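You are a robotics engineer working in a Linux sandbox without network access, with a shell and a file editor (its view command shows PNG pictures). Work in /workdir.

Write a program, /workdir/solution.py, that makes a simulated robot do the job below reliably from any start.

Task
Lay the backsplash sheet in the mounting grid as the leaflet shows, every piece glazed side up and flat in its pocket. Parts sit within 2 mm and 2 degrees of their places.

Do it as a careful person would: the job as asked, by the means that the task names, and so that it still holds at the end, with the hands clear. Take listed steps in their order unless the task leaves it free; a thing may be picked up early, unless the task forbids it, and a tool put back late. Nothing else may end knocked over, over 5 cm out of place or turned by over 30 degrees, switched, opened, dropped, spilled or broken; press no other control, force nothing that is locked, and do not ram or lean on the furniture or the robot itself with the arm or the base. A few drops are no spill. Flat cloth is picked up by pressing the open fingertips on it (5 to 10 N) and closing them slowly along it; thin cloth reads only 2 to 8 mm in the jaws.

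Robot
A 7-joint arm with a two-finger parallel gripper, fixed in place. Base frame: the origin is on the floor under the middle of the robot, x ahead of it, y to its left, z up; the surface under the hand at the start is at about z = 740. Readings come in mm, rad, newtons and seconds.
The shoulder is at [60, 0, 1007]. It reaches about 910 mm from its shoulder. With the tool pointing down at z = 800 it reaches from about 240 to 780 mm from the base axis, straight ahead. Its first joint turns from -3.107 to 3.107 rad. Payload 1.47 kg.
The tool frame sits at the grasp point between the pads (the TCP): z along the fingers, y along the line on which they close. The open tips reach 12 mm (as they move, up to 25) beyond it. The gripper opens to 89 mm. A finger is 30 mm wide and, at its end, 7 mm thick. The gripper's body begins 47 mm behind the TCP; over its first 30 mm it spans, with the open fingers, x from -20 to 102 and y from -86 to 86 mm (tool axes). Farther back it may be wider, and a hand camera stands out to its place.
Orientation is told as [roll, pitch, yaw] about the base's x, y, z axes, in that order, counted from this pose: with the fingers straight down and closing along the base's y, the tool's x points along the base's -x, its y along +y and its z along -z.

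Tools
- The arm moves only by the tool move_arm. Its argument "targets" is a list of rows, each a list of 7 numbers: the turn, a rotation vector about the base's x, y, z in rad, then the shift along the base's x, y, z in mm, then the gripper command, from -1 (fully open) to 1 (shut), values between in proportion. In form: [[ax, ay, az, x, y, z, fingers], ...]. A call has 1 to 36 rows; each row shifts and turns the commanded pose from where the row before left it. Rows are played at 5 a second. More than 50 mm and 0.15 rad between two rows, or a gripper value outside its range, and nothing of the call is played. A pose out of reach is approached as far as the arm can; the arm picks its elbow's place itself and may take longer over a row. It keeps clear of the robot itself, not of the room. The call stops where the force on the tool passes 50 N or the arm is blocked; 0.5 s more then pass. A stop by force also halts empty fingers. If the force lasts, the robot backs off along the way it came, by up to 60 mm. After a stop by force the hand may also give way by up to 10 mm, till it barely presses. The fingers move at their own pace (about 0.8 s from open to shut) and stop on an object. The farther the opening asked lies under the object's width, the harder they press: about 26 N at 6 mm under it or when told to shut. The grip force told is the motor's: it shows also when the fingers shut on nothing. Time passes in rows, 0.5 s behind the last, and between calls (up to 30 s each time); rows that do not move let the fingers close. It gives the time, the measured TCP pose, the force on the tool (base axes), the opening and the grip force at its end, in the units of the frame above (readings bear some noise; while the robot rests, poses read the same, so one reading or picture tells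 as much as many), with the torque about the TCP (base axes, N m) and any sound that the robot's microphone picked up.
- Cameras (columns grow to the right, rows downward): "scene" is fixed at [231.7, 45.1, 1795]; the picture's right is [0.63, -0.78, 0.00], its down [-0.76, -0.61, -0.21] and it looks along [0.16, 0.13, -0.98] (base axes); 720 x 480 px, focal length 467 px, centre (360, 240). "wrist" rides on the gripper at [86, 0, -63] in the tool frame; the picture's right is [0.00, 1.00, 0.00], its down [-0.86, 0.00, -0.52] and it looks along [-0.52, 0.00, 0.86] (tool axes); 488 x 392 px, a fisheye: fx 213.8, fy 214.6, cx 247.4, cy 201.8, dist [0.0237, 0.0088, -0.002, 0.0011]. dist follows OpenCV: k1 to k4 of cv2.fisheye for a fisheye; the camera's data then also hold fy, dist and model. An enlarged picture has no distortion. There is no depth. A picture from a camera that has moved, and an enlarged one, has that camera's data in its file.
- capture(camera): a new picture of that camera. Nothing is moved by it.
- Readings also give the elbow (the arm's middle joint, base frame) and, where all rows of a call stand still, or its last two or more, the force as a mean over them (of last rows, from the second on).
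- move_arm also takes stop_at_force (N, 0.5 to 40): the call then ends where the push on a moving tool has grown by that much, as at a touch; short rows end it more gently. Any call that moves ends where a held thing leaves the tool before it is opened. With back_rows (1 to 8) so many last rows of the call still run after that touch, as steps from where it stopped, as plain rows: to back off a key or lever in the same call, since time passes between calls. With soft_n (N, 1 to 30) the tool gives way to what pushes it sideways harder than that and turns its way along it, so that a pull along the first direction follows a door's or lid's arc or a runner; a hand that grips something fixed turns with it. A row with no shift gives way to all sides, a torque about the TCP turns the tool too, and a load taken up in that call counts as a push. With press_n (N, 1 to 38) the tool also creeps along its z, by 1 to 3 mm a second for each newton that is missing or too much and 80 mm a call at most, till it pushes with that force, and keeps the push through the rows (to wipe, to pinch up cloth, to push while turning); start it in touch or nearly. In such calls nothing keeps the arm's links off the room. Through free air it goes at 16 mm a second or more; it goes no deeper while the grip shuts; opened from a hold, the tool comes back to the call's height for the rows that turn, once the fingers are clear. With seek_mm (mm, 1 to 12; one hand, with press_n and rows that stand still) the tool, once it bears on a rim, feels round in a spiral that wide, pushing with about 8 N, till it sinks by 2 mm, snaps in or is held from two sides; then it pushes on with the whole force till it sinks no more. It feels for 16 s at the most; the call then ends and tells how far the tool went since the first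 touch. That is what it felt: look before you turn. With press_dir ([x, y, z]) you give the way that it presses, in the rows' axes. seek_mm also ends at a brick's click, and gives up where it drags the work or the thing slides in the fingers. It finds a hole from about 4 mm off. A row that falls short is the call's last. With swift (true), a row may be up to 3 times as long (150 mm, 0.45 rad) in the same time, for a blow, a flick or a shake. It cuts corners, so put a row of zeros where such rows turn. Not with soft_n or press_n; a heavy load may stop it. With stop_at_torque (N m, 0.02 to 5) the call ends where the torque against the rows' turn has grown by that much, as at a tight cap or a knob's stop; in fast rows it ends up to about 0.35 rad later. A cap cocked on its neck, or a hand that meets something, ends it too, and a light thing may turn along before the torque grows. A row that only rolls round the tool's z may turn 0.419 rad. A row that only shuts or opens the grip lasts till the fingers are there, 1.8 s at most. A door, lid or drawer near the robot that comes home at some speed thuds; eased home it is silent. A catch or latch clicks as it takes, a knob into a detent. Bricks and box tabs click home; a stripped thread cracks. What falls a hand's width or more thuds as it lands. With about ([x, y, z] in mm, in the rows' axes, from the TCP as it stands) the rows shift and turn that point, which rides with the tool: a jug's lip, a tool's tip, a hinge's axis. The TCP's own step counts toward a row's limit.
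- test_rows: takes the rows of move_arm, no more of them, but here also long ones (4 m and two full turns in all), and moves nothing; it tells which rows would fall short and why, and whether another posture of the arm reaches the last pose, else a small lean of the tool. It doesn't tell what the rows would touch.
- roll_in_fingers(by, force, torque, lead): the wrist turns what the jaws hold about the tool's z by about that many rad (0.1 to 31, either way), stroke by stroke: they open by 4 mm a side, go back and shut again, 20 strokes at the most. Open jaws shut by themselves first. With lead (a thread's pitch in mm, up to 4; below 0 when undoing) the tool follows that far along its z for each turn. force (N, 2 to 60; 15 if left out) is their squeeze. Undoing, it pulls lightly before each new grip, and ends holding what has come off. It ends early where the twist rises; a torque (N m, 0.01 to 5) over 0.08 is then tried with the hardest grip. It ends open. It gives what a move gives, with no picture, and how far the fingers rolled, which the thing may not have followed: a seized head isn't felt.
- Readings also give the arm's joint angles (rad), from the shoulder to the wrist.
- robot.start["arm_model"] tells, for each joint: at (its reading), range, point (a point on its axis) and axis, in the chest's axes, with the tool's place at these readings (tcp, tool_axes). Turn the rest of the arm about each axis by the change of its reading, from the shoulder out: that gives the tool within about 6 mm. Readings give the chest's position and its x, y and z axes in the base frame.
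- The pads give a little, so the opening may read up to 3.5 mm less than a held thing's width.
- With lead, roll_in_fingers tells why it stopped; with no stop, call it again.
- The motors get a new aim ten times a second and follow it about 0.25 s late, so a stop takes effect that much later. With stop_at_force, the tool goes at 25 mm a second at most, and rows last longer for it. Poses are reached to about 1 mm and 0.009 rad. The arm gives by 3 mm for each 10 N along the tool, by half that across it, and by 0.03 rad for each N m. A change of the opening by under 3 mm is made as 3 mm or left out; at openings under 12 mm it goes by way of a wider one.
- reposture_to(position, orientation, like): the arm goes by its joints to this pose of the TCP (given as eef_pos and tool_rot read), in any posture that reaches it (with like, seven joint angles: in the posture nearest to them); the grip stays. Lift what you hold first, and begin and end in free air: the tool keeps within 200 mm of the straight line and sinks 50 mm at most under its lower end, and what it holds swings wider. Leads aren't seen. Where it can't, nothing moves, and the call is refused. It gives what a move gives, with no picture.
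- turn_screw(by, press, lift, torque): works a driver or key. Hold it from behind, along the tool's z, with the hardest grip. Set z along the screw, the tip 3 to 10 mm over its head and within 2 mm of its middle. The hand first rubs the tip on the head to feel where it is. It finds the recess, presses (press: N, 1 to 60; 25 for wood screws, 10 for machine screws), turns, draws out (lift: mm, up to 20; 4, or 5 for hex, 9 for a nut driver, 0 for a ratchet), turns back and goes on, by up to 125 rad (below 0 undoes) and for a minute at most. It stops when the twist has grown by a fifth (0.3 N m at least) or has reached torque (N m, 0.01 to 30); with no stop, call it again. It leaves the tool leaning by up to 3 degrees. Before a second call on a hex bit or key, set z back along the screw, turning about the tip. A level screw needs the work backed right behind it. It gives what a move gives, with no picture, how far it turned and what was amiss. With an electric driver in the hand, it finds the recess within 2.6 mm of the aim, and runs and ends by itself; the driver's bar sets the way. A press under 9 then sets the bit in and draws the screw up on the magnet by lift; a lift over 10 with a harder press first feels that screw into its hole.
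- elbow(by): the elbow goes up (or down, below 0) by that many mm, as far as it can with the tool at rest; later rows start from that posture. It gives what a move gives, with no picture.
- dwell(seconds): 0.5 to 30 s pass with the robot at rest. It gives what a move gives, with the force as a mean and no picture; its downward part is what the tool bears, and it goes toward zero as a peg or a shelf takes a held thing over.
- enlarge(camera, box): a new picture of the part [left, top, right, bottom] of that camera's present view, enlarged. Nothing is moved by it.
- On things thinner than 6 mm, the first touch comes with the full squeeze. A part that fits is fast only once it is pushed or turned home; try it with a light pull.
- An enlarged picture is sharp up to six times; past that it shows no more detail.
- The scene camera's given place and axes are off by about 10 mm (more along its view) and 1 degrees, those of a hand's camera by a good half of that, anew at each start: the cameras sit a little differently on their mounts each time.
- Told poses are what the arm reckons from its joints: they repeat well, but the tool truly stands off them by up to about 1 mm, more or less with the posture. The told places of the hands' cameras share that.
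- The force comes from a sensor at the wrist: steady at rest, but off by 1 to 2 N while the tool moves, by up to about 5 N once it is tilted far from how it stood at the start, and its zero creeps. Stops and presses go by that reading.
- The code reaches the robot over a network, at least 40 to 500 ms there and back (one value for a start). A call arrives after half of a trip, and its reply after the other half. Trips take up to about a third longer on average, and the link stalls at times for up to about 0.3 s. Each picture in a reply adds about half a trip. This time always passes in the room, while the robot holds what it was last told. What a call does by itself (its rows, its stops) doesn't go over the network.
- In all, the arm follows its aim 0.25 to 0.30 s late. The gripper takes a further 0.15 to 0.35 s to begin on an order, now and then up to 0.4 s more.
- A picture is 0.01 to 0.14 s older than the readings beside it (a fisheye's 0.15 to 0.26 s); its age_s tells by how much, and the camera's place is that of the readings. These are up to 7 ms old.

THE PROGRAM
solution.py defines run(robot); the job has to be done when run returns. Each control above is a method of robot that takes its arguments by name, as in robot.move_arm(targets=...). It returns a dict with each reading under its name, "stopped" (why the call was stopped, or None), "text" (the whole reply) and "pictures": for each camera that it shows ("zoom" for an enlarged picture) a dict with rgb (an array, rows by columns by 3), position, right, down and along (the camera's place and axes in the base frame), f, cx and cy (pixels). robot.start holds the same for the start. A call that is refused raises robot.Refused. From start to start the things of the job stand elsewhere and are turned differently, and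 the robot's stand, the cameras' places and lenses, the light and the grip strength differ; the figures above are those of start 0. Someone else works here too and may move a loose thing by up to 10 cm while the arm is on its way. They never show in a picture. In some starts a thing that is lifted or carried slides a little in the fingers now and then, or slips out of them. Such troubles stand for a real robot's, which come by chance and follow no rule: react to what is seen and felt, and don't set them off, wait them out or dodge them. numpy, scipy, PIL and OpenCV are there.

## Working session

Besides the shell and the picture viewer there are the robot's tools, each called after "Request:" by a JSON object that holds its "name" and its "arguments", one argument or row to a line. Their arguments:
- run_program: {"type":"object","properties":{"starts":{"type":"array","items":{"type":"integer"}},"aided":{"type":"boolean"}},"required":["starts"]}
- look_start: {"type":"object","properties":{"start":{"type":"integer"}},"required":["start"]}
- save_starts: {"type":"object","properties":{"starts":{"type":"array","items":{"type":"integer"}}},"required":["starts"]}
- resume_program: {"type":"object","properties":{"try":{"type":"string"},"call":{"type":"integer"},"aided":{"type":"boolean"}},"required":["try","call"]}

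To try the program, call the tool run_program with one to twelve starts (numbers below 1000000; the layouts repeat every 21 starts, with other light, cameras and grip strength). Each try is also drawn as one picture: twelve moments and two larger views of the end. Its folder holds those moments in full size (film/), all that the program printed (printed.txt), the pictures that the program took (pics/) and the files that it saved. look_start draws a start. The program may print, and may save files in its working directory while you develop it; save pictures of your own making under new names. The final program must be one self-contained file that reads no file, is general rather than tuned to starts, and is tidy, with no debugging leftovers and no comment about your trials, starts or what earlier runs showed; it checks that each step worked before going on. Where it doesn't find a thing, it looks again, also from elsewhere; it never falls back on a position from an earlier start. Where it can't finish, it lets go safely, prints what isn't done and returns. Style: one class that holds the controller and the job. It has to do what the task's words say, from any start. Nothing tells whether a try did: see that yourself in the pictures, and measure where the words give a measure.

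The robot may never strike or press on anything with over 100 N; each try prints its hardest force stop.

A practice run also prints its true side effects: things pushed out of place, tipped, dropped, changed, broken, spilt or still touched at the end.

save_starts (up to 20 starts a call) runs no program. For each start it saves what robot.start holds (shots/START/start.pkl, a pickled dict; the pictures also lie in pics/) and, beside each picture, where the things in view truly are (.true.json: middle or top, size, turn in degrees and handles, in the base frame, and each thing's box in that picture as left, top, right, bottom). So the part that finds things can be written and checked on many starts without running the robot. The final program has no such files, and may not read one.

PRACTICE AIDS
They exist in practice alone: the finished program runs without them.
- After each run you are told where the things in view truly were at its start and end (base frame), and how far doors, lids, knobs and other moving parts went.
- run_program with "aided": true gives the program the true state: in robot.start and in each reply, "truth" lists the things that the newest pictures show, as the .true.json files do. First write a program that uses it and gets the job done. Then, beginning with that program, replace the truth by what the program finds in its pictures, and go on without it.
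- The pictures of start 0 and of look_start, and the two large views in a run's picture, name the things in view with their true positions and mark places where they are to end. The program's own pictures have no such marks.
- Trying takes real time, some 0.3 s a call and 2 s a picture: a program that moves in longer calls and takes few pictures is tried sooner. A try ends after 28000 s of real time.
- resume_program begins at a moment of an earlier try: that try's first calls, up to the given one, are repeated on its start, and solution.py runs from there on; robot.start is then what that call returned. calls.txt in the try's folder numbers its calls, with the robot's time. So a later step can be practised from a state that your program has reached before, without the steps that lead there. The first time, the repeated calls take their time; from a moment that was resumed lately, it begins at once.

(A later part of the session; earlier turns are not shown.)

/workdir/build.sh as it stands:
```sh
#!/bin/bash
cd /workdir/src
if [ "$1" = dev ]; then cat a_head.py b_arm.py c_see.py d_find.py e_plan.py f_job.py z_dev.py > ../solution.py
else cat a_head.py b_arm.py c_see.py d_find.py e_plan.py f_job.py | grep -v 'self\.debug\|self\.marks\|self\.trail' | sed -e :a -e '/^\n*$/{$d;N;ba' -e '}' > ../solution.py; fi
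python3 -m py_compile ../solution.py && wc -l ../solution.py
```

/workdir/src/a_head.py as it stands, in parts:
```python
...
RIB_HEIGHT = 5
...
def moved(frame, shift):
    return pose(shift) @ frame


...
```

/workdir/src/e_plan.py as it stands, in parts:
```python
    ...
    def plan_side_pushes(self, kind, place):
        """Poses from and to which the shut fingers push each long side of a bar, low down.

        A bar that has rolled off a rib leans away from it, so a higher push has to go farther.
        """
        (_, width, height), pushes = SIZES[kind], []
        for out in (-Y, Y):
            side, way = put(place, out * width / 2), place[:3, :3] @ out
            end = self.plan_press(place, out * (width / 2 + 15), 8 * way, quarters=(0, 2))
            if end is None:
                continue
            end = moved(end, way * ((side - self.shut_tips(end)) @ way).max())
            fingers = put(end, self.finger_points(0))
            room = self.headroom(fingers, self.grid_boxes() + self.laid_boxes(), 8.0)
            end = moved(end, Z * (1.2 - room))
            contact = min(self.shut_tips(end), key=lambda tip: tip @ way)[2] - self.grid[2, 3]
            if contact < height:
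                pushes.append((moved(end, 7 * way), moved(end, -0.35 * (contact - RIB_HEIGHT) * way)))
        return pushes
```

```bash
cd /workdir; python3 - <<'E'
p='src/e_plan.py'
s=open(p).read()
old="""                pushes.append((moved(end, 7 * way), moved(end, -0.35 * (contact - RIB_HEIGHT) * way)))
"""
new="""                beyond = 0.35 * (contact - RIB_HEIGHT)
                pushes.append((moved(end, 7 * way), moved(end, -beyond * way)))
"""
assert old in s
open(p,'w').write(s.replace(old,new))
E
cat src/e_plan.py; cat dev/barsoff.sh; cat src/z_dev.py; cat dev/log.sh
```

```text
    # ------------------------------------------------------------------ what lies where

    def laid_boxes(self):
        return [(self.grid @ p.place, SIZES[p.kind]) for p in self.pockets if p.filled]

    def piece_boxes(self, but=None):
        return self.laid_boxes() + [(p.frame, SIZES[p.kind]) for p in self.loose if p is not but]

    def boxes(self, but=None):
        """Everything that lies on the table, as (pose, size)."""
        return self.boards + self.grid_boxes() + self.piece_boxes(but)

    def over_grid(self, frame, margin):
        return self.ground(frame[None, :3, 3], self.grid_boxes(), margin)[0] > self.table

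    def ground(self, points, boxes, margin=0.0):
        """The height of what lies under points, or within a margin of there."""
        height = np.full(len(points), self.table)
        for frame, size in boxes:
            normal = frame[:3, 2]
            rise = (size[2] / 2 - (points - frame[:3, 3]) @ normal) / normal[2]
            local = (points + np.outer(rise, Z) - frame[:3, 3]) @ frame[:3, :2]
            over = np.all(np.abs(local) < np.divide(size[:2], 2) + margin, 1)
            top = np.minimum(points[:, 2] + rise, put(frame, corners(size))[:, 2].max())
            height[over] = np.maximum(height, top)[over]
        return height

    def headroom(self, points, boxes, margin):
        return (points[:, 2] - self.ground(points, boxes, margin)).min()

    @staticmethod
    def footprint(kind, spacing):
        """Points over a piece's underside, in its own frame."""
        length, width, height = SIZES[kind]
        return lattice(*[np.linspace(-side / 2, side / 2, int(side / spacing) + 2)
                         for side in (length, width)], [-height / 2])

    def resting(self, kind, frame, boxes, load=(0, 0)):
        """How a piece must lie at a place: with its loaded spot as low as the ground allows."""
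        local = self.footprint(kind, 4)
        flat = level(*frame[:3, 3], yaw_of(frame))
        under = self.ground(put(frame, local), boxes, -1.0)
        middle, *slope = linprog([1, *load], -np.c_[np.ones(len(local)), local[:, :2]], -under,
                                 bounds=[(None, None), (-0.5, 0.5), (-0.5, 0.5)]).x
        flat[2, 3] = middle + SIZES[kind][2] / 2
        return flat @ pose(axes=turn([np.arctan(slope[1]), -np.arctan(slope[0]), 0]))

    # ------------------------------------------------------------------ planning

    @staticmethod
    def spins(kind):
        """The turns that leave a piece looking the same."""
        length, width, _ = SIZES[kind]
        return [level(0, 0, 0, angle)
                for angle in np.arange(0, 6.28, np.pi / 2 if length == width else np.pi)]

    def grips(self, kind, pitches):
        """Ways to hold a piece across its width, as (cost, tool pose in its frame)."""
        length, width, height = SIZES[kind]
        options = []
        deepest = min(height - 2, 11)
        for shift, depth, pitch in lattice(np.array([0, 0.1, -0.1, 0.2, -0.2]) * min(length, 150),
                                           (deepest, deepest - 2, 4), pitches):
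            tips = (shift, 0, height / 2 - depth + 12 * abs(pitch))
            hand = pose(tips, TOOL_DOWN @ turn(Y * pitch)) @ pose(-Z * self.tip(width))
            cost = 20 * abs(pitch) + abs(shift) / 8 + (deepest - depth) / 2
            options += [(cost, spin @ hand) for spin in self.spins(kind)]
        return sorted(options, key=lambda option: option[0])

    def can_take(self, kind, hand, boxes):
        """Whether the open jaws can come down to a pose."""
        opening = SIZES[kind][1] + JAW_PLAY
        if tilt_of(hand) > 0.6 or not self.within_reach(hand):
            return False
        way = [hand @ pose(-Z * back) for back in (0, 8, 25)]
        fingers = np.vstack([put(at, self.finger_points(opening)) for at in way])
        return (self.within_reach(way[-1], 1.0) and self.headroom(fingers, boxes, 2.0) > 0.8
                and all(self.clears_leaflet(at, opening) for at in way))

    def placing(self, kind, in_hand, place):
        """The best way to bring a held piece to a place, as (cost, piece's pose), or None.

        Far out the hand has to lean, and the piece goes in with one long edge first.
        """
        opening, load = SIZES[kind][1] + JAW_PLAY, put(in_hand, self.footprint(kind, 25))
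        grip = inverse(in_hand)
        along = X if abs(grip[0, 0]) > abs(grip[1, 0]) else Y
        for roll in np.arange(0, 0.26, 0.025):
            options = []
            for spin in self.spins(kind):
                for side in {roll, -roll}:
                    frame = place @ spin @ pose(axes=turn(along * side))
                    hand = frame @ grip
                    if self.within_reach(hand, 2.0) and self.clears_leaflet(hand, opening, load):
                        options.append((40 * roll + 0.3 * abs(self.twist(hand)), frame))
            if options:
                return min(options, key=lambda option: option[0])
        return None

    def plan_grip(self, piece, frame, pitches, pocket=None):
        """The best tool pose, in the piece's frame, to take it (and lay it); or None."""
        boxes, best, least = self.boxes(piece), None, np.inf
        for cost, grip in self.grips(piece.kind, pitches):
            if cost < least and self.can_take(piece.kind, frame @ grip, boxes):
                cost += 0.3 * abs(self.twist(frame @ grip))
                if pocket:
                    way = self.placing(piece.kind, inverse(grip), self.grid @ pocket.place)
                    cost += way[0] if way else np.inf
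                if cost < least:
                    best, least = grip, cost
        return best

    def on_table(self, point):
        """Whether a point is surely over the table: among the things on it, or by the boards."""
        things = [put(frame, corners(size)) for frame, size in self.boxes()]
        things += [put(frame, corners(size)) + 90 * self.grid[:3, :3] @ way
                   for frame, size in self.boards for way in (X, Y, -X)]
        hull = cv2.convexHull(np.float32(np.vstack(things)[:, :2]))
        return cv2.pointPolygonTest(hull, (float(point[0]), float(point[1])), True) > 15

    def awkwardness(self, kind, frame, boxes):
        """The cost of the best square grip on a piece that lies so; infinite if there is none."""
        return next((cost for cost, grip in self.grips(kind, [0])
                     if self.within_reach(frame @ grip, 12.0)
                     and self.can_take(kind, frame @ grip, boxes)), np.inf)

    def lies_well(self, kind, frame, boxes):
        """A piece's pose lying flat and free at this place, or None if it can't lie so there."""
        room = (-28, -14, 0, 20) if kind == "fallen" else (0,)
        points = put(frame, np.vstack([self.footprint(kind, 10) + Y * y for y in room]))
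        support = self.ground(points, boxes, 4.0).max()
        carried = np.mean(self.ground(points, boxes) > support - 0.5)
        if support > self.table + BOARD_SIZE[2] + 1 or carried < 0.85:
            return None
        frame = level(*frame[:2, 3], support + SIZES[kind][2] / 2, yaw_of(frame))
        return frame if self.awkwardness(kind, frame, boxes) == 0 else None

    @staticmethod
    def press_spot(piece, way):
        """Where to press on a piece to slide it: its leading part, or its raised part."""
        length, width, height = SIZES[piece.kind]
        inset = np.maximum(np.array([length, width]) / 2 - 9, 0)
        spot = unit(way - 8 * piece.frame[:3, 2] * (1, 1, 0)) @ piece.frame[:3, :2]
        spot *= min(inset / np.maximum(np.abs(spot), 1e-3)) if width > 20 else 0
        return np.r_[spot * (0.4 if tilt_of(piece.frame) < 0.05 else 1), height / 2]

    def sliding(self, piece, way, boxes):
        """The poses that a piece passes, 4 mm apart, as it is slid one way until it is blocked."""
        local, load = self.footprint(piece.kind, 4), self.press_spot(piece, way)[:2]
        frame = piece.frame
        while True:
            frame = self.resting(piece.kind, frame, boxes, load)
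            highest = self.ground(put(frame, local), boxes, -1.0).max()
            frame = moved(frame, way * 4)
            points = put(frame, local)
            under = self.ground(points, boxes, -1.0)
            climb = np.where(under > highest + 2, 0.5, 1 + 8 * np.tan(tilt_of(frame)))
            if np.any(under - points[:, 2] > climb):
                return
            yield frame

    def plan_slide(self, piece):
        """The best way to slide a piece to where it can be taken, or else nearer to the robot.

        Returns the spot to press on and the goal, or None.
        """
        kind, boxes, best, least = piece.kind, self.boxes(piece), None, 500
        inward = -heading(bearing(piece.frame[:3, 3]))
        angles = [yaw_of(self.grid) + angle for angle in np.radians(np.arange(0, 360, 12))]
        angles += [yaw_of(frame) + side * np.pi / 2 for frame, _ in self.boards for side in (1, -1)]
        for way in map(heading, angles + [angles[0] + np.pi / 2, angles[0] - np.pi / 2]):
            spot, earlier = self.press_spot(piece, way), np.inf
            cost = sum(120 for place, tried in self.slides
                       if np.linalg.norm(place - piece.frame[:3, 3]) < 10 and tried @ way > 0.8)
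            for frame in islice(self.sliding(piece, way, boxes), 1, 50, 2):
                cost += 8
                if cost >= least:
                    break
                frame = self.resting(kind, frame, boxes)
                now = self.awkwardness(kind, frame, boxes)
                shift = (frame[:3, 3] - piece.frame[:3, 3]) * (1, 1, 0)
                total = (cost + min(15 * max(now, earlier), max(500 - 2 * shift @ inward, 350))
                         + 150 * tilt_of(frame) + 60 * self.over_grid(frame, 0))
                earlier = now
                if (total < least and self.on_table(frame[:3, 3])
                        and self.plan_press(piece.frame, spot, shift) is not None):
                    best, least = (spot, frame), total
        return best

    def plan_press(self, frame, spot, shift, facing=None, quarters=(0, 2, 1, 3)):
        """A pose for the shut fingers to press on a spot of a piece and carry it along; or None.

        They grip best facing along the shift, but may be turned from that by quarter turns.
        """
        point = put(frame, spot)
        facing = np.arctan2(shift[1], shift[0]) if facing is None else facing
        for lean in np.arange(0, 0.7, 0.05):
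            for quarter in quarters:
                hand = self.posed(np.zeros(3), facing + quarter * np.pi / 2,
                                  lean * heading(bearing(point) - np.pi / 2))
                tips = self.shut_tips(hand)
                share = np.exp((tips @ frame[:3, 2]).min() - tips @ frame[:3, 2])
                hand = moved(hand, point - share @ tips / share.sum())
                way = [moved(hand, by) for by in (Z * 20, -Z * 4, shift, shift - Z * 12)]
                if all(self.within_reach(at, 6.0) and self.clears_leaflet(at, 0) for at in way):
                    return hand
        return None

    def plan_push(self, kind, frame, place):
        """Poses from and to which the shut fingers push in an edge that overhangs its pocket.

        They go a little too far, just over the height of the seated piece. Returns None if no such
        edge can be got at.
        """
        size, outline = np.array(SIZES[kind]), put(inverse(place), self.outline(kind, frame, 0))
        edges = [((outline @ out).max() - abs(size @ out) / 2, out)
                 for out in (SIDES[::2] if kind in BARS else SIDES)]
        for overhang, out in sorted(edges, key=lambda edge: -edge[0]):
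            spot, way = (out + Z) * size / 2 + Z * 1.3, place[:3, :3] @ out
            back = way * (overhang + 3)
            end = self.plan_press(place, spot, back, np.arctan2(way[1], way[0]), (1, 3))
            if overhang > 1.2 and end is not None:
                end = moved(end, way * ((put(place, spot) - self.shut_tips(end)) @ way).max())
                fingers = put(moved(end, back), self.finger_points(0))
                if self.headroom(fingers, self.grid_boxes() + self.laid_boxes(), 1.0) > 0.5:
                    return moved(end, back), moved(end, -2.5 * way)
        return None

    def plan_side_pushes(self, kind, place):
        """Poses from and to which the shut fingers push each long side of a bar, low down.

        A bar that has rolled off a rib leans away from it, so a higher push has to go farther.
        """
        (_, width, height), pushes = SIZES[kind], []
        for out in (-Y, Y):
            side, way = put(place, out * width / 2), place[:3, :3] @ out
            end = self.plan_press(place, out * (width / 2 + 15), 8 * way, quarters=(0, 2))
            if end is None:
                continue
            end = moved(end, way * ((side - self.shut_tips(end)) @ way).max())
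            fingers = put(end, self.finger_points(0))
            room = self.headroom(fingers, self.grid_boxes() + self.laid_boxes(), 8.0)
            end = moved(end, Z * (1.2 - room))
            contact = min(self.shut_tips(end), key=lambda tip: tip @ way)[2] - self.grid[2, 3]
            if contact < height:
                beyond = 0.35 * (contact - RIB_HEIGHT)
                pushes.append((moved(end, 7 * way), moved(end, -beyond * way)))
        return pushes

#!/bin/bash
# barsoff.sh OFFSET : dev build that lays only the bars and misplaces each once sideways
cd /workdir; ./build.sh dev; cat >> solution.py <<P

_line_up = Dev.line_up
_done = set()
def _off(self, pocket):
    goal = _line_up(self, pocket)
    if goal is not None and pocket.kind not in _done:
        goal = moved(goal, self.grid[:3, 1] * $1)
    return goal
Dev.line_up = _off
_let_go = Dev.let_go
def _lg(self):
    _done.add(self.held.kind); return _let_go(self)
Dev.let_go = _lg
_init = Dev.__init__
def _in(self, robot):
    _init(self, robot); self.pockets = self.pockets[:2]
Dev.__init__ = _in
P


import pickle as _pk, traceback as _tb
np.set_printoptions(precision=2, suppress=True, linewidth=200)
_LOG = []
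def _f(v):
    if isinstance(v, np.ndarray) and v.shape == (6,): return str(v * [1, 1, 1, 57.3, 57.3, 57.3])
    if isinstance(v, np.ndarray) and v.shape == (4, 4): return '%s yaw%.1f tilt%.1f' % (v[:3, 3], np.degrees(yaw_of(v)), np.degrees(tilt_of(v)))
    if isinstance(v, (tuple, list)): return ' '.join(_f(x) for x in v)
    if isinstance(v, (float, np.floating)): return '%.2f' % v
    return str(v)
_OUT = []
def _say(*a): _OUT.append(' '.join(_f(x) for x in a))
def print(*a):
    import builtins
    builtins.print(*a); _say('!!', *a)
class Dev(SheetLayer):
    debug = None
    def view_of(self, picture):
        v = super().view_of(picture); v.n = len(_LOG)
        _LOG.append(dict(pic=picture, r={k: x for k, x in self.reading.items() if k not in ('pictures', 'text', 'arm_model')}, fits=[]))
        return v
    def fit_piece(self, views, kind, frame, reaches, leeway, blockers=()):
        r = super().fit_piece(views, kind, frame, reaches, leeway, blockers)
        _LOG[views[-1].n]['fits'].append(dict(kind=kind, views=[v.n for v in views], frame=frame, reaches=reaches, leeway=leeway, blockers=blockers, out=r, mount=self.mount, cast=self.cast))
        return r
    def fit_grid(self, views, frame, reaches, *a, **k):
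        m = self.mount
        r = super().fit_grid(views, frame, reaches, *a, **k)
        _LOG[views[-1].n]['fits'].append(dict(kind='grid', views=[v.n for v in views], frame=frame, reaches=reaches, a=a, k=k, out=r, mount=self.mount, mount0=m, cast=self.cast))
        if 'mount_leeway' in k: _say('   cal', r, offset(np.eye(4), self.mount))
        return r
    def follow(self, *a, **k):
        ok = super().follow(*a, **k)
        if not ok and 'changed by as much' not in str(self.reading['stopped']): _say('   stop:', (self.reading['stopped'] or 'REACH')[:70], self.hand[:3, 3], np.array(self.reading['force']))
        return ok
    def settle(self, goal, *a):
        self.trail = []; r = super().settle(goal, *a); _say('   settle', r, [m[:3] for m in self.trail[:-1]], offset(goal, self.hand)); return r
def _wrap(name, show):
    base = getattr(SheetLayer, name)
    def f(self, *a, **k):
        self.debug = None
        try: r = base(self, *a, **k)
        except RuntimeError as e:
            _say('  ', name, 'RAISED', e, self.debug if name == 'locate' else self.hand[:3, 3], '#%d' % (len(_LOG) - 1)); raise
        _say('  ', name, show(self, a, r), '#%d' % (len(_LOG) - 1))
        return r
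    setattr(Dev, name, f)
_wrap('spot_grid', lambda s, a, r: (r, s.debug))
_wrap('match_readings', lambda s, a, r: s.debug)
_wrap('learn_bench', lambda s, a, r: s.table)
_wrap('track_grid', lambda s, a, r: s.debug)
_wrap('find_pieces', lambda s, a, r: ('trim*', [(k, [c[0] for c in v[:4]]) for k, v in s.debug.items()]))
_wrap('locate', lambda s, a, r: (a[0].kind, a[0].frame, '| free', s.debug))
_wrap('check_hold', lambda s, a, r: (s.debug, 'in hand', s.held.in_hand[:3, 3]))
_wrap('insert', lambda s, a, r: s.debug)
_wrap('confirm', lambda s, a, r: (r, s.debug))
_wrap('feel', lambda s, a, r: r)
_wrap('drag', lambda s, a, r: a[1])
_wrap('inspect', lambda s, a, r: r)
_wrap('pick', lambda s, a, r: (a[1][:3, 3], 'pitch', float(np.degrees(tilt_of(a[1]))), 'open', s.reading['opening'], s.reading['grasp_force'], s.held.in_hand[:3, 3]))
_wrap('set_down', lambda s, a, r: '')
_wrap('push', lambda s, a, r: (a[1][:3,3]-a[0][:3,3], s.hand[:3,3]-a[1][:3,3]))
_wrap('roll_over', lambda s, a, r: '')
_wrap('shows_back', lambda s, a, r: (r, s.debug))
_wrap('plan_slide', lambda s, a, r: r)

_wrap('fill', lambda s, a, r: ('=====', a[0].kind, 't', s.reading['time_s'], np.array(s.reading['joint angles'])[[0, 2, 4, 6]]))
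def run(robot):
    j = Dev(robot)
    try: j.run()
    except Exception: print(_tb.format_exc())
    _pk.dump(dict(log=_LOG, grid=j.grid, table=j.table, leaflet=j.leaflet, boards=j.boards), open('log.pkl', 'wb'))
    open('dev.txt', 'w').write('\n'.join(_OUT) + '\n')
#!/bin/bash
# log.sh RUNDIR-prefix : only the unusual lines of a dev log
for d in $(ls -d /workdir/runs/$1* /workdir/runs/$1 2>/dev/null | sort -u | { [ -d /workdir/runs/$1 ] && grep "$1\$" || cat; }); do echo "== $(basename $d)"; python3 - $d/dev.txt <<'PY'
import sys,re
for l in open(sys.argv[1]):
    l=l.rstrip(); w=l.split()
    if not w: continue
    k=w[0]; show=k in("plan_slide","!!",'stop:','drag','push','set_down','roll_over') or 'RAISED' in l or not l.startswith(' ')
    if k=='locate': show|=' tilt0.0 |' not in l
    if k=='pick': show|='pitch 0.00' not in l
    if k=='insert': show|='try 0' not in l
    if k=='feel': show|=w[1]=='None' or abs(float(w[1]))>0.6
    if k=='confirm': show|=w[1]!='True' or float(w[2])<0.6
    if show: print(l[:190])
PY
done
```

```bash
cd /workdir; dev/barsoff.sh 2.5; tail -30 solution.py
```

```text
1773 ../solution.py
_wrap('set_down', lambda s, a, r: '')
_wrap('push', lambda s, a, r: (a[1][:3,3]-a[0][:3,3], s.hand[:3,3]-a[1][:3,3]))
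_wrap('roll_over', lambda s, a, r: '')
_wrap('shows_back', lambda s, a, r: (r, s.debug))
_wrap('plan_slide', lambda s, a, r: r)

_wrap('fill', lambda s, a, r: ('=====', a[0].kind, 't', s.reading['time_s'], np.array(s.reading['joint angles'])[[0, 2, 4, 6]]))
def run(robot):
    j = Dev(robot)
    try: j.run()
    except Exception: print(_tb.format_exc())
    _pk.dump(dict(log=_LOG, grid=j.grid, table=j.table, leaflet=j.leaflet, boards=j.boards), open('log.pkl', 'wb'))
    open('dev.txt', 'w').write('\n'.join(_OUT) + '\n')

_line_up = Dev.line_up
_done = set()
def _off(self, pocket):
    goal = _line_up(self, pocket)
    if goal is not None and pocket.kind not in _done:
        goal = moved(goal, self.grid[:3, 1] * 2.5)
    return goal
Dev.line_up = _off
_let_go = Dev.let_go
def _lg(self):
    _done.add(self.held.kind); return _let_go(self)
Dev.let_go = _lg
_init = Dev.__init__
def _in(self, robot):
    _init(self, robot); self.pockets = self.pockets[:2]
Dev.__init__ = _in
```

Request:
{"name": "run_program", "arguments": {
  "starts": [20,79,66],
  "aided": true
}}

```text
start 20: the program ran to its end; ended at 180 s after 114 calls; force stops 0; side effects: none; picture: runs/048_start20/film.png
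truly, at the start (base frame, mm): tile mounting grid middle [348.0, 436.0, 748.0], turned -45.0 degrees; herringbone tile middle [132.0, 476.0, 757.0], turned -154.0 degrees; herringbone tile middle [97.0, 555.0, 757.0], turned 48.0 degrees; herringbone tile middle [9.0, 625.0, 757.0], turned 161.0 degrees; herringbone tile middle [290.0, 635.0, 757.0], turned -148.0 degrees; herringbone tile middle [435.0, 261.0, 757.0], turned 45.0 degrees; herringbone tile middle [500.0, 212.0, 757.0], turned -123.0 degrees; accent tile middle [217.0, 714.0, 754.0], turned 143.0 degrees; accent tile middle [498.0, 353.0, 757.0], turned 141.0 degrees; accent tile middle [578.0, 299.0, 757.0], turned 170.0 degrees; accent tile middle [110.0, 750.0, 757.0], turned 68.0 degrees; pencil liner middle [571.0, 195.0, 760.0], turned 45.0 degrees; brass edge trim middle [654.0, 209.0, 758.0], turned 58.0 degrees; trim board middle [530.0, 236.0, 746.0], turned -45.0 degrees
truly, at the end (base frame, mm): tile mounting grid middle [348.0, 436.0, 748.0], turned -45.0 degrees; herringbone tile middle [132.0, 476.0, 757.0], turned -154.0 degrees; herringbone tile middle [97.0, 555.0, 757.0], turned 48.0 degrees; herringbone tile middle [9.0, 625.0, 757.0], turned 161.0 degrees; herringbone tile middle [290.0, 635.0, 757.0], turned -148.0 degrees; herringbone tile middle [435.0, 261.0, 757.0], turned 45.0 degrees; herringbone tile middle [500.0, 212.0, 757.0], turned -123.0 degrees; accent tile middle [217.0, 714.0, 754.0], turned 143.0 degrees; accent tile middle [498.0, 353.0, 757.0], turned 141.0 degrees; accent tile middle [578.0, 299.0, 757.0], turned 170.0 degrees; accent tile middle [110.0, 750.0, 757.0], turned 68.0 degrees; pencil liner middle [418.0, 506.0, 760.0], turned 135.0 degrees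; brass edge trim middle [431.0, 520.0, 758.0], turned 135.0 degrees; tile board middle [141.0, 604.0, 746.0], turned -42.0 degrees; trim board middle [530.0, 236.0, 746.0], turned -45.0 degrees; backsplash leaflet middle [626.0, 619.0, 873.0], turned -41.0 degrees
The sheet is laid.

start 79: the program ran to its end; ended at 294 s after 149 calls; force stops 0; side effects: none; picture: runs/048_start79/film.png
truly, at the start (base frame, mm): tile mounting grid middle [488.0, 449.0, 748.0], turned -45.0 degrees; herringbone tile middle [276.0, 514.0, 757.0], turned 42.0 degrees; herringbone tile middle [245.0, 597.0, 757.0], turned -131.0 degrees; herringbone tile middle [106.0, 606.0, 755.0], turned -45.0 degrees; herringbone tile middle [414.0, 621.0, 757.0], turned 26.0 degrees; herringbone tile middle [556.0, 276.0, 757.0], turned 49.0 degrees; herringbone tile middle [633.0, 205.0, 757.0], turned 45.0 degrees; accent tile middle [175.0, 661.0, 757.0], turned 64.0 degrees; accent tile middle [660.0, 345.0, 757.0], turned 45.0 degrees; accent tile middle [716.0, 288.0, 757.0], turned 45.0 degrees; accent tile middle [269.0, 765.0, 757.0], turned 121.0 degrees; pencil liner middle [713.0, 195.0, 760.0], turned 45.0 degrees; brass edge trim middle [745.0, 163.0, 758.0], turned 45.0 degrees; trim board middle [672.0, 236.0, 746.0], turned -45.0 degrees
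truly, at the end (base frame, mm): tile mounting grid middle [487.0, 449.0, 748.0], turned -45.0 degrees; herringbone tile middle [276.0, 514.0, 757.0], turned 42.0 degrees; herringbone tile middle [245.0, 597.0, 757.0], turned -131.0 degrees; herringbone tile middle [106.0, 606.0, 755.0], turned -45.0 degrees; herringbone tile middle [414.0, 621.0, 757.0], turned 26.0 degrees; herringbone tile middle [556.0, 276.0, 757.0], turned 49.0 degrees; herringbone tile middle [633.0, 205.0, 757.0], turned 45.0 degrees; accent tile middle [175.0, 661.0, 757.0], turned 64.0 degrees; accent tile middle [660.0, 345.0, 757.0], turned 45.0 degrees; accent tile middle [716.0, 288.0, 757.0], turned 45.0 degrees; accent tile middle [269.0, 765.0, 757.0], turned 121.0 degrees; pencil liner middle [559.0, 520.0, 760.0], turned 135.0 degrees; brass edge trim middle [571.0, 533.0, 758.0], turned 135.0 degrees; tile board middle [272.0, 618.0, 746.0], turned -48.0 degrees; trim board middle [672.0, 236.0, 746.0], turned -45.0 degrees; backsplash leaflet middle [616.0, 728.0, 873.0], turned -45.0 degrees
The sheet is laid.

start 66: the program ran to its end; ended at 787 s after 533 calls; force stops 0; side effects: none; picture: runs/048_start66/film.png
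truly, at the start (base frame, mm): tile mounting grid middle [491.0, 18.0, 748.0], turned -85.0 degrees; herringbone tile middle [439.0, 209.0, 757.0], turned -1.0 degrees; herringbone tile middle [412.0, 288.0, 757.0], turned 158.0 degrees; herringbone tile middle [390.0, 419.0, 756.0], turned -71.0 degrees; herringbone tile middle [571.0, 207.0, 757.0], turned -1.0 degrees; herringbone tile middle [442.0, -173.0, 757.0], turned 0.0 degrees; herringbone tile middle [597.0, -157.0, 757.0], turned 173.0 degrees; accent tile middle [574.0, 287.0, 757.0], turned -1.0 degrees; accent tile middle [630.0, -265.0, 753.0], turned -93.0 degrees; accent tile middle [560.0, -253.0, 757.0], turned 0.0 degrees; accent tile middle [535.0, 356.0, 757.0], turned -79.0 degrees; pencil liner middle [492.0, -316.0, 760.0], turned 0.0 degrees; brass edge trim middle [509.0, -394.0, 753.0], turned -8.0 degrees; tile board middle [506.0, 288.0, 746.0], turned -91.0 degrees; backsplash leaflet middle [771.0, 47.0, 873.0], turned -91.0 degrees
truly, at the end (base frame, mm): tile mounting grid middle [492.0, 29.0, 748.0], turned -86.0 degrees; herringbone tile middle [439.0, 209.0, 757.0], turned -1.0 degrees; herringbone tile middle [412.0, 288.0, 757.0], turned 158.0 degrees; herringbone tile middle [390.0, 419.0, 756.0], turned -71.0 degrees; herringbone tile middle [571.0, 207.0, 757.0], turned -1.0 degrees; herringbone tile middle [462.0, -105.0, 752.0], turned 4.0 degrees; herringbone tile middle [600.0, -148.0, 757.0], turned 178.0 degrees; accent tile middle [574.0, 287.0, 757.0], turned -1.0 degrees; accent tile middle [645.0, -264.0, 745.0], turned -88.0 degrees; accent tile middle [609.0, -206.0, 757.0], turned -43.0 degrees; accent tile middle [535.0, 356.0, 757.0], turned -79.0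 degrees; pencil liner middle [592.0, 37.0, 760.0], turned -86.0 degrees; brass edge trim middle [610.0, 38.0, 758.0], turned -86.0 degrees; tile board middle [506.0, 288.0, 746.0], turned -91.0 degrees; trim board middle [492.0, -258.0, 746.0], turned -90.0 degrees; backsplash leaflet middle [771.0, 47.0, 873.0], turned -91.0 degrees
Looking again: the trim piece has slipped out
Looking again: the trim piece didn't go into its pocket
Looking again: stopped in row 2: the held thing left the tool; the commanded pose is now the measured one
Looking again: the trim piece didn't go into its pocket
Looking again: the trim piece didn't go into its pocket
Looking again: the trim piece didn't go into its pocket
Looking again: the liner piece didn't go into its pocket
Looking again: the jaws missed the fallen piece
Looking again: the liner piece isn't where it was seen
Looking again: the liner piece isn't where it was seen
Looking again: the liner piece isn't where it was seen
Looking again: the jaws missed the fallen piece
Looking again: the jaws missed the liner piece
The sheet is laid.
```

```bash
cd /workdir; ./build.sh >/dev/null; dev/log.sh 048_start20; dev/log.sh 048_start79; cut -c1-210 runs/048_start66/dev.txt | grep -v 'track_grid\|cal ' | head -120
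```

```text
== 048_start20
   feel 3.50 #19
   push [-4.79  4.75  0.  ] [-0.   -0.89 19.8 ] #21
   feel 3.60 #21
   push [ 5.22  5.27 -0.  ] [-1.8 -1.7 20.5] #23
   push [-5.33 -5.38  0.  ] [ 1.08  1.24 19.92] #23
!! The sheet is laid.
== 048_start79
   feel 3.00 #19
   push [-5.    5.11  0.  ] [ 1.12 -1.02 20.31] #21
   feel 2.89 #21
   push [-5.25  5.34  0.  ] [ 2.35 -1.02 20.61] #23
   feel 3.81 #32
   push [5.3  5.19 0.  ] [-2.02 -1.35 20.6 ] #34
   push [-7.08 -6.94 -0.  ] [ 0.33  1.02 20.09] #34
   feel 6.17 #34
   push [5.27 5.22 0.  ] [-1.35 -1.44 20.2 ] #36
   push [-7.04 -6.97 -0.  ] [-1.09  0.29 20.07] #36
!! The sheet is laid.
   spot_grid [493.5  18.9 752. ] yaw-84.0 tilt0.0 0.79 #1
   spot_grid [492.4  13.8 752. ] yaw-87.0 tilt0.0 0.81 #2
   find_pieces trim* trim 0.49 liner 0.84 0.24 0.22 0.20 #8
   match_readings [0.52 0.47 0.  ] [ 86.12  -0.06 -62.74] #11
   learn_bench 740.04 #11
   locate trim [ 509.06 -393.83  752.26] yaw171.7 tilt4.3 | free [ 509.06 -393.83  752.26] yaw171.7 tilt23.4 0.99 752.00 0.68 740.00 0.74 #12
   locate trim [ 508.12 -395.5   752.78] yaw171.7 tilt3.4 | free [ 508.12 -395.5   752.78] yaw171.7 tilt3.7 1.00 752.00 0.78 740.00 0.79 #14
   locate trim [ 508.01 -395.49  752.82] yaw171.7 tilt3.2 | free [ 508.01 -395.49  752.82] yaw171.7 tilt3.3 0.98 752.00 0.78 740.00 0.70 #15
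   settle True  [-0.39  0.03  0.31  0.01 -0.31  0.14]
   check_hold [ 0.01 -0.05  0.03] 0.76 in hand [ 0.36  0.24 26.75] #16
   pick [ 0.    0.   26.92] pitch 0.00 open 12.90 21.70 [ 0.36  0.24 26.75] #16
   insert RAISED the trim piece has slipped out [ 526.68 -320.37  816.4 ] #16
!! Looking again: the trim piece has slipped out
   find_pieces trim* trim 0.78 0.12 liner 0.34 0.30 0.27 0.26 #19
   locate trim [ 515.24 -367.25  757.95] yaw164.6 tilt0.0 | free [ 515.41 -367.4   757.35] yaw164.6 tilt1.0 0.99 752.00 0.99 #20
   locate trim [ 515.13 -367.5   757.99] yaw164.9 tilt0.0 | free [ 514.89 -367.51  758.44] yaw164.9 tilt0.7 0.99 752.00 0.99 #22
   locate trim [ 515.22 -367.45  757.98] yaw164.7 tilt0.0 | free [ 515.23 -367.48  757.89] yaw164.8 tilt0.1 0.99 752.00 1.00 #23
   settle True  [ 0.03 -0.5  -0.3   0.11 -0.11 -0.3 ]
   check_hold [ 0.35 -0.08  0.07] 0.93 in hand [-0.32 -0.44 21.1 ] #24
   pick [ 0.    0.   20.92] pitch 0.00 open 12.20 19.80 [-0.32 -0.1  21.1 ] #24
   spot_grid [493.03  27.99 752.04] yaw-87.0 tilt0.0 0.57 #26
   check_hold [-0.26  0.01 -0.02] 0.94 [-0.19 -0.01 -0.01] 0.89 [-0.96 -2.49 -1.68] 0.73 in hand [-0.06 -0.11 21.09] #28
   settle True  [ 0.17 -0.2  -0.37  0.11  0.05  0.01]
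   check_hold [-0.08  0.1  -0.12] 0.98 [-0.04  0.19 -0.  ] 0.93 [-0.68 -1.86 -1.46] 0.78 in hand [ 0.03 -0.13 20.99] #31
   settle True  [ 0.33  0.1  -0.07  0.1  -0.07 -0.01]
   check_hold [ 0.08 -0.01 -0.02] 0.99 [ 0.03 -0.12 -0.02] 0.94 [-0.52 -1.96 -1.32] 0.77 in hand [-0.05 -0.16 21.  ] #34
   settle True [-0.66 -0.5  -0.44] [0.07 0.55 0.46] [ 0.24 -0.43  0.16] [-0.29 -0.27  0.14  0.14 -0.08  0.  ]
   insert [-0.27 -0.57 -5.16  0.14 -0.2   0.  ] False 3.48 try 2 #35
   feel 4.40 #35
   settle True  [ 0.76 -0.31 -0.56 -0.21 -0.17 -0.08]
   push [ 0.52 -6.73 -0.  ] [-0.1  -0.43 20.11] #37
   feel 3.80 #37
   confirm False None #38
!! Looking again: the trim piece didn't go into its pocket
   find_pieces trim* trim 0.20 0.11 0.11 liner 0.70 0.26 0.25 0.24 #41
   locate trim [609.75  30.93 776.57] yaw93.9 tilt11.5 | free [609.75  30.93 776.57] yaw93.9 tilt11.6 0.88 #42
   locate trim [608.79  35.34 758.1 ] yaw94.7 tilt0.0 | free [609.18  34.94 759.88] yaw94.2 tilt7.5 0.97 752.04 0.89 757.00 0.81 #44
   locate trim [609.24  35.17 759.57] yaw94.2 tilt0.3 | free [609.24  35.17 759.57] yaw94.2 tilt8.5 0.97 752.04 0.76 757.00 0.40 #45
   settle True  [ 1.22  0.16 -0.12 -0.    0.03 -0.09]
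   stop: stopped in row 2: the held thing left the tool; the commanded pose is  [610.98  33.63 792.5 ] [-1.3  0.4  1.9]
   pick RAISED stopped in row 2: the held thing left the tool; the commanded pose is now the measured one [610.98  33.63 792.5 ] #45
!! Looking again: stopped in row 2: the held thing left the tool; the commanded pose is now the measured one
   find_pieces trim* trim 0.35 0.12 liner 0.80 0.16 0.13 0.13 #48
   locate trim [610.31  32.6  771.03] yaw94.4 tilt8.2 | free [610.31  32.6  771.03] yaw94.4 tilt11.0 0.96 #49
   locate trim [611.    35.85 758.12] yaw94.1 tilt0.0 | free [610.38  35.53 759.48] yaw94.2 tilt9.2 1.00 752.04 0.87 757.00 0.67 #51
   feel 4.00 #51
   confirm False None #52
!! Looking again: the trim piece didn't go into its pocket
   find_pieces trim* trim 0.29 liner 0.84 0.33 0.32 0.26 #55
   locate trim [610.85  31.41 776.8 ] yaw94.2 tilt11.8 | free [610.85  31.41 776.8 ] yaw94.2 tilt11.9 0.86 #56
   locate trim [611.21  35.95 758.07] yaw94.0 tilt0.0 | free [610.56  35.38 759.67] yaw94.3 tilt7.1 0.98 752.04 0.87 757.00 0.70 #58
   feel 3.70 #58
   settle True [-0.48 -0.26 -0.7 ] [ 0.4  -0.15 -0.3  -0.   -0.17 -0.17]
   push [ 7.4   0.52 -0.  ] [-2.31  0.05 20.8 ] #60
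   settle True  [ 0.    0.37  0.05 -0.09  0.06  0.1 ]
   push [-7.42 -0.53  0.  ] [ 1.27  0.26 20.16] #60
   feel 4.10 #60
   settle True [ 0.87 -0.07  0.87] [-0.22 -0.01 -0.   -0.01 -0.21  0.18]
   push [-0.51  7.05  0.  ] [-0.3   0.44 20.13] #62
   feel 4.00 #62
   confirm False None #63
!! Looking again: the trim piece didn't go into its pocket
   find_pieces trim* trim 0.35 0.12 0.12 0.12 liner 0.65 0.25 0.22 0.20 #66
   locate trim [606.13  72.65 783.49] yaw94.4 tilt6.6 | free [606.13  72.65 783.49] yaw94.4 tilt6.6 0.91 #67
   locate trim [605.51  77.48 762.96] yaw94.7 tilt0.0 | free [605.48  77.87 760.33] yaw94.5 tilt6.5 0.76 752.00 0.72 752.04 0.72 740.00 0.33 757.00 0.72 #69
   locate trim [604.64  78.61 758.06] yaw94.6 tilt0.0 | free [605.05  78.71 758.59] yaw94.7 tilt5.0 0.65 752.00 0.63 752.04 0.65 740.00 0.58 757.00 0.46 #70
   settle True [ 1.18  1.26 -0.18] [-0.22  0.53 -0.12  0.   -0.11  0.21]
   check_hold [ 0.08 -0.02 -0.01] 0.53 in hand [ 0.34 -0.66 27.56] #71
   pick [ 0.    0.   26.92] pitch 0.00 open 13.30 22.50 [ 0.34 -0.44 27.56] #71
   check_hold [-1.68 -0.02  0.01] 0.48 [-0.52 -8.46  0.02] 0.61 [-0.78 -4.89  1.59] 0.42 in hand [-0.16 -0.46 36.02] #73
   settle True [-0.79 -0.74  0.65] [0.13 0.43 0.24] [-0.92 -0.34  0.14] [ 0.57 -0.14 -0.06] [ 0.32  0.3   0.56  0.1  -0.3  -0.2 ]
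   insert [ 0.26 -0.1   5.86  0.16 -0.52 -0.43] True -8.00 try 0 #74
   feel 4.90 #74
   settle True  [ 0.59  0.21  0.2  -0.29 -0.11  0.08]
   push [ 7.4   0.59 -0.  ] [-2.5  -0.55 19.7 ] #76
   settle True  [-0.03  0.1  -0.41 -0.21  0.06 -0.06]
   push [-7.42 -0.59  0.  ] [ 2.2   0.07 20.94] #76
   feel None #76
   confirm False None #76
!! Looking again: the trim piece didn't go into its pocket
   find_pieces trim* trim 0.92 liner 0.79 0.23 0.19 0.15 #79
   locate trim [589.96  77.74 758.13] yaw93.5 tilt0.0 | free [589.87  76.81 761.19] yaw93.4 tilt2.4 0.97 752.00 1.00 752.04 1.00 757.00 0.75 #80
   locate trim [589.94  77.91 758.15] yaw93.5 tilt0.0 | free [589.75  76.89 760.98] yaw93.4 tilt2.3 0.98 752.00 0.91 752.04 0.91 757.00 0.90 #82
   locate trim [589.96  77.79 758.2 ] yaw93.3 tilt0.0 | free [589.75  76.79 761.01] yaw93.4 tilt2.8 1.00 752.00 0.95 752.04 0.95 757.00 0.92 #83
   settle True  [-0.36 -0.19 -0.08 -0.17  0.11 -0.13]
   check_hold [-0.32 -0.05 -0.04] 0.95 in hand [-0.02 -0.38 27.16] #84
   pick [ 0.    0.   26.92] pitch 0.00 open 12.20 20.00 [-0.02 -0.41 27.16] #84
   check_hold [0.08 0.08 0.1 ] 0.97 [0.03 0.42 0.02] 0.91 [ 0.39 -0.77  0.83] 0.74 in hand [ 0.07 -0.41 27.08] #86
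   settle True [0.02 0.1  0.08] [ 0.45 -0.27  0.09] [-0.29 -1.02  0.39] [-0.2   0.38 -0.02] [ 0.03  0.5   0.32 -0.12 -0.18  0.26]
   insert [ 0.2  -0.38  0.92 -0.12 -0.69  0.21] False -2.56 try 0 #87
   feel 0.10 #87
   confirm True 0.92 #88
   fill ===== trim t 439.60 [ 0.55 -0.5   0.24  1.44] #88
   locate liner [ 543.41 -192.98  759.95] yaw139.6 tilt0.0 | free [ 546.9  -196.45  753.83] yaw138.8 tilt7.2 0.74 752.00 0.85 740.00 0.64 #89
   shows_back True 0.47 -0.05 0.24 #91
   shows_back False 0.37 -0.26 -0.21 #91
   locate fallen [ 542.27 -194.18  759.98] yaw138.5 tilt0.0 | free [ 541.34 -194.38  761.18] yaw138.4 tilt5.4 0.84 752.00 0.84 740.00 0.61 #91
   settle True [ 0.63  0.12 -0.48] [-0.04 -0.51 -0.43 -0.17 -0.11  0.03]
   check_hold [ 0.41  0.16 -0.16] 0.87 in hand [-0.86 -0.03 22.36] #92
   pick [ 0.    0.   21.99] pitch 0.00 open 16.00 20.10 [-0.86 -0.38 22.36] #92
   set_down  #92
   locate liner [ 538.22 -201.82  751.62] yaw137.9 tilt10.5 | free [ 538.22 -201.82  751.62] yaw137.9 tilt10.6 0.87 #93
   shows_back True 0.40 -0.09 0.20 #95
   shows_back False 0.37 -0.26 -0.14 #95
   locate fallen [ 531.57 -198.68  760.03] yaw138.7 tilt0.0 | free [ 530.82 -198.57  761.66] yaw138.6 tilt2.7 0.93 752.00 0.93 #95
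   settle True  [ 0.32  0.32 -0.1  -0.11  0.11  0.07]
   drag [-11.23 -12.77   0.  ] #95
   roll_over  #95
   locate liner [ 525.86 -206.72  760.06] yaw138.7 tilt0.0 | free [ 526.75 -207.55  755.29] yaw138.6 tilt4.6 0.96 752.00 0.96 #96
   shows_back False 0.32 -0.20 -0.03 #98
   shows_back False 0.37 -0.27 -0.21 #98
   locate liner [ 524.88 -206.39  760.06] yaw138.7 tilt0.0 | free [ 524.28 -206.21  761.48] yaw138.7 tilt1.4 0.96 752.00 0.99 #98
   locate liner [ 524.79 -206.26  760.05] yaw138.7 tilt0.0 | free [ 524.28 -206.15  761.49] yaw138.7 tilt1.3 0.94 752.00 1.00 #99
   settle True  [ 0.09 -0.19  0.14 -0.   -0.    0.03]
   check_hold [ 0.16 -0.07  0.05] 0.98 in hand [-0.39 -0.53 22.02] #100
   pick [ 0.    0.   21.99] pitch 0.00 open 16.00 22.50 [-0.39 -0.41 22.02] #100
   check_hold [-0.21  0.05 -0.03] 0.94 [-0.16  0.23  0.03] 0.90 [-0.16  0.41  0.16] 0.78 in hand [-0.17 -0.4  21.97] #102
   settle True  [ 0.4  -0.3  -0.16  0.12  0.13 -0.14]
   insert [ 0.39 -0.2  -7.39  0.12  0.13 -0.14] False 7.53 try 0 #103
   feel 4.50 #103
```

View /workdir/runs/048_start66/film.png

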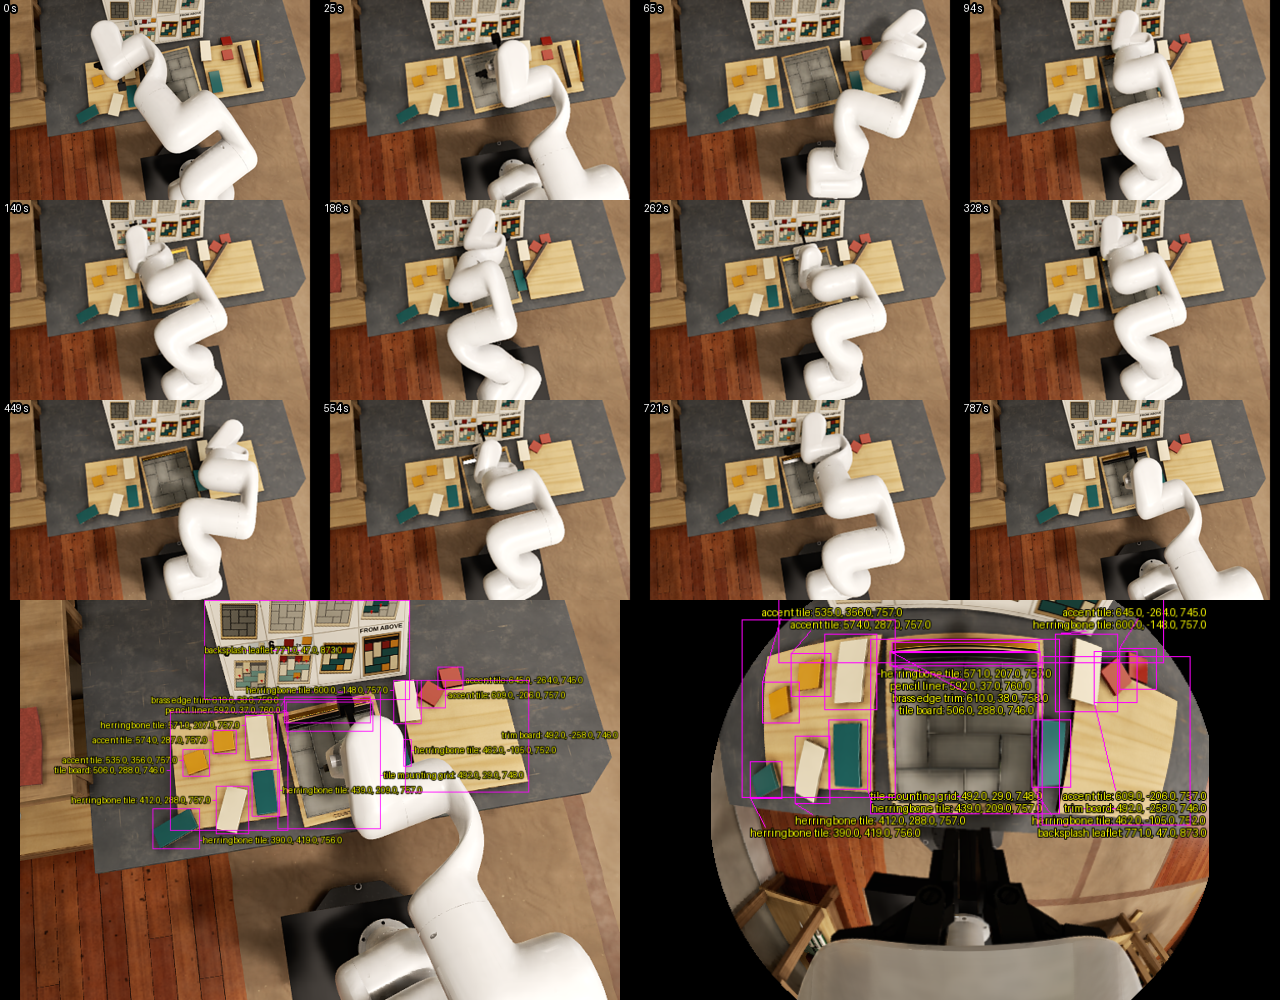

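```bash
cd /workdir; python3 dev/show.py 048_start66 3 420 16 17 20 24 25 26; grep -n "" runs/048_start66/calls.txt | sed -n 40,75p | cut -c1-160; cat src/d_find.py | sed -n 100,209p
```

```text
40:40 66.8 s move_arm
41:41 69.0 s move_arm
42:42 69.1 s enlarge
43:43 71.5 s move_arm
44:44 71.5 s enlarge
45:45 74.0 s move_arm
46:46 74.0 s enlarge
47:47 80.5 s move_arm
48:48 80.6 s enlarge
49:49 82.0 s move_arm
50:50 82.1 s enlarge
51:51 83.5 s move_arm
52:52 83.6 s enlarge
53:53 85.5 s move_arm
54:54 85.6 s enlarge
55:55 87.8 s move_arm
56:56 89.2 s move_arm
57:57 89.2 s enlarge
58:58 90.3 s move_arm
59:59 94.5 s move_arm
60:60 94.5 s capture
61:61 98.0 s move_arm
62:62 98.0 s capture
63:63 102.1 s move_arm
64:64 102.2 s capture
65:65 103.8 s move_arm
66:66 103.9 s enlarge
67:67 104.1 s capture
68:68 105.6 s move_arm
69:69 107.3 s move_arm
70:70 108.9 s move_arm
71:71 108.9 s capture
72:72 110.6 s move_arm
73:73 110.6 s enlarge
74:74 110.8 s capture
75:75 112.3 s move_arm
                boards.append((frame, BOARD_SIZE))
        return boards

    @staticmethod
    def covers(kind, frame, points, margin):
        """Which points lie within a piece's outline, or within a margin of it."""
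        local = np.abs(put(inverse(frame), points)[..., :2])
        return np.all(local < np.divide(SIZES[kind][:2], 2) + margin, -1)

    def pocket_at(self, kind, frame, margin):
        """The pocket of any kind whose outline a piece has, give or take a margin; or None."""
        for pocket in self.pockets:
            if SIZES[pocket.kind] == SIZES[kind] and self.covers(
                    kind, self.grid @ pocket.place, self.outline(kind, frame, 0), margin).all():
                return pocket
        return None

    @staticmethod
    def outline_scores(length, width, colour, ends, sides, clutter):
        """Scores of an unturned rectangle in 2 mm maps: coloured, smooth and edged all round."""
        def mean(layer, length, width):
            return cv2.blur(layer, (int(max(width, 0) / 4) * 2 + 1, int(length / 4) * 2 + 1))

        smooth = 1 - 2 * mean(clutter, length - 12, width - 12)
        scores = mean(colour, length - 6, width - 6) * smooth
        for sign in (1, -1):
            scores *= 0.4 + 0.6 * np.roll(mean(ends, 0, width - 6), sign * length // 4, 0)
            scores *= 0.4 + 0.6 * np.roll(mean(sides, length - 6, 0), sign * width // 4, 1)
        return cv2.GaussianBlur(scores, (3, 3), 0)

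    def spot_pieces(self, view, kinds):
        """Places in a picture with a piece's colour and outline, as (score, kind, pose)."""
        span, found = np.arange(-340, 341, 2.0), []
        frame = level(*self.eye(view)[:2], self.table + BOARD_SIZE[2] + 10)
        chart = self.chart([view], frame, span, span, self.leaflet)
        colours = {kind: self.field(chart, kind) for kind in kinds}
        for pocket in self.pockets:
            if pocket.filled and pocket.kind in kinds:
                laid = self.covers(pocket.kind, self.grid @ pocket.place, chart.points, 3)
                colours[pocket.kind][laid] *= 0.6
        layers = [cv2.GaussianBlur(np.log(chart.rgb + 30), (0, 0), 0.6),
                  cv2.erode(np.float32(chart.seen), np.ones((5, 5))), *colours.values()]
        for degrees in range(0, 180, 3):
            axes = frame @ level(0, 0, 0, np.radians(degrees))
            spin = cv2.getRotationMatrix2D((len(span) // 2,) * 2, -degrees, 1)
            shades, seen, *turned = (cv2.warpAffine(layer, spin, chart.seen.shape)
                                     for layer in layers)
            slopes = [np.sqrt(cv2.transform(slope ** 2, np.ones((1, 3)))) * seen
                      for slope in np.gradient(shades, axis=(0, 1))]
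            edges = [cv2.dilate(ramp(a - b, 0.02, 0.12), np.ones((3, 3)))
                     for a, b in (slopes, slopes[::-1])]
            clutter = ramp(np.maximum(*slopes), 0.1, 0.3)
            for kind, colour in zip(colours, turned):
                length, width, _ = SIZES[kind]
                widths = [width, width - BACK_THICKNESS] if kind == "liner" else [width]
                scores = np.max([self.outline_scores(length, side, colour, *edges, clutter)
                                 for side in widths], 0)
                peaks = (scores > 0.12) & (scores == cv2.dilate(scores, np.ones((9, 9))))
                found += [(scores[i, j] * (1 - np.hypot(span[i], span[j]) / 2000), kind,
                           axes @ level(span[i], span[j], -5)) for i, j in np.argwhere(peaks)]
        return found

    def find_pieces(self, views):
        """The pieces that are still to be laid, with rough poses, the most distinct first."""
        wanted, found = [pocket.kind for pocket in self.pockets if not pocket.filled], []
        for view in views:
            for score, kind, frame in self.spot_pieces(view, set(wanted)):
                pocket = self.pocket_at(kind, frame, 9)
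                doubts = (pocket is not None) + sum(
                    lead.kind == kind and np.linalg.norm((lead.frame - frame)[:2, 3]) < 15
                    for lead in self.false_leads)
                if pocket is None or not (pocket.filled and pocket.kind == kind):
                    found.append(SimpleNamespace(kind=kind, frame=frame, score=score / 2 ** doubts))
        pieces = []
        self.debug = {kind: [] for kind in wanted}
        for piece in sorted(found, key=lambda piece: -piece.score):
            if not any(self.covers(p.kind, p.frame, piece.frame[:3, 3], 3) for p in pieces):
                if len(self.debug[piece.kind]) < 5: self.debug[piece.kind].append((piece.score, piece.frame))
                if piece.kind in wanted:
                    wanted.remove(piece.kind)
                    pieces.append(piece)
        return pieces

    def nearest_view(self, views, frame):
        return min(views, key=lambda view: np.linalg.norm(self.eye(view) - frame[:3, 3]))

    def wood_measure(self, view, frame):
        rim = put(frame, lattice((-111, 111), np.linspace(-120, 120, 16), [0]))
        light = self.tones(self.sample(view, rim))[2][self.visible(view, rim)]
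        grey = np.median(light) - 0.8 if len(light) else -1.0
        return lambda rgb: self.likeness("wood", rgb, grey)

    def grid_boxes(self):
        """The grid's base, and its ribs taken as one block."""
        right, far, left, near = np.add(OUTER_RIBS, 1.5)
        ribs = pose(((right - left) / 2, (far - near) / 2, RIB_HEIGHT / 2))
        return [(self.grid @ pose(-Z * GRID_SIZE[2] / 2), GRID_SIZE),
                (self.grid @ ribs, (right + left, far + near, RIB_HEIGHT))]

    def measure_cast(self, view):
        """Take the colour cast from the grey table round the grid."""
        span = np.arange(-300, 300, 5.0)
        chart = self.chart([view], level(*self.eye(view)[:2], self.table), span, span)
        tones = np.stack(self.tones(chart.rgb[chart.seen])[:2], -1)
        cast = np.zeros(2)
        for limit in (0.2, 0.12, 0.08):
            grey = np.abs(tones - cast).max(1) < limit
            cast = np.median(tones[grey], 0) if grey.any() else cast
        self.cast = self.cast + cast
```

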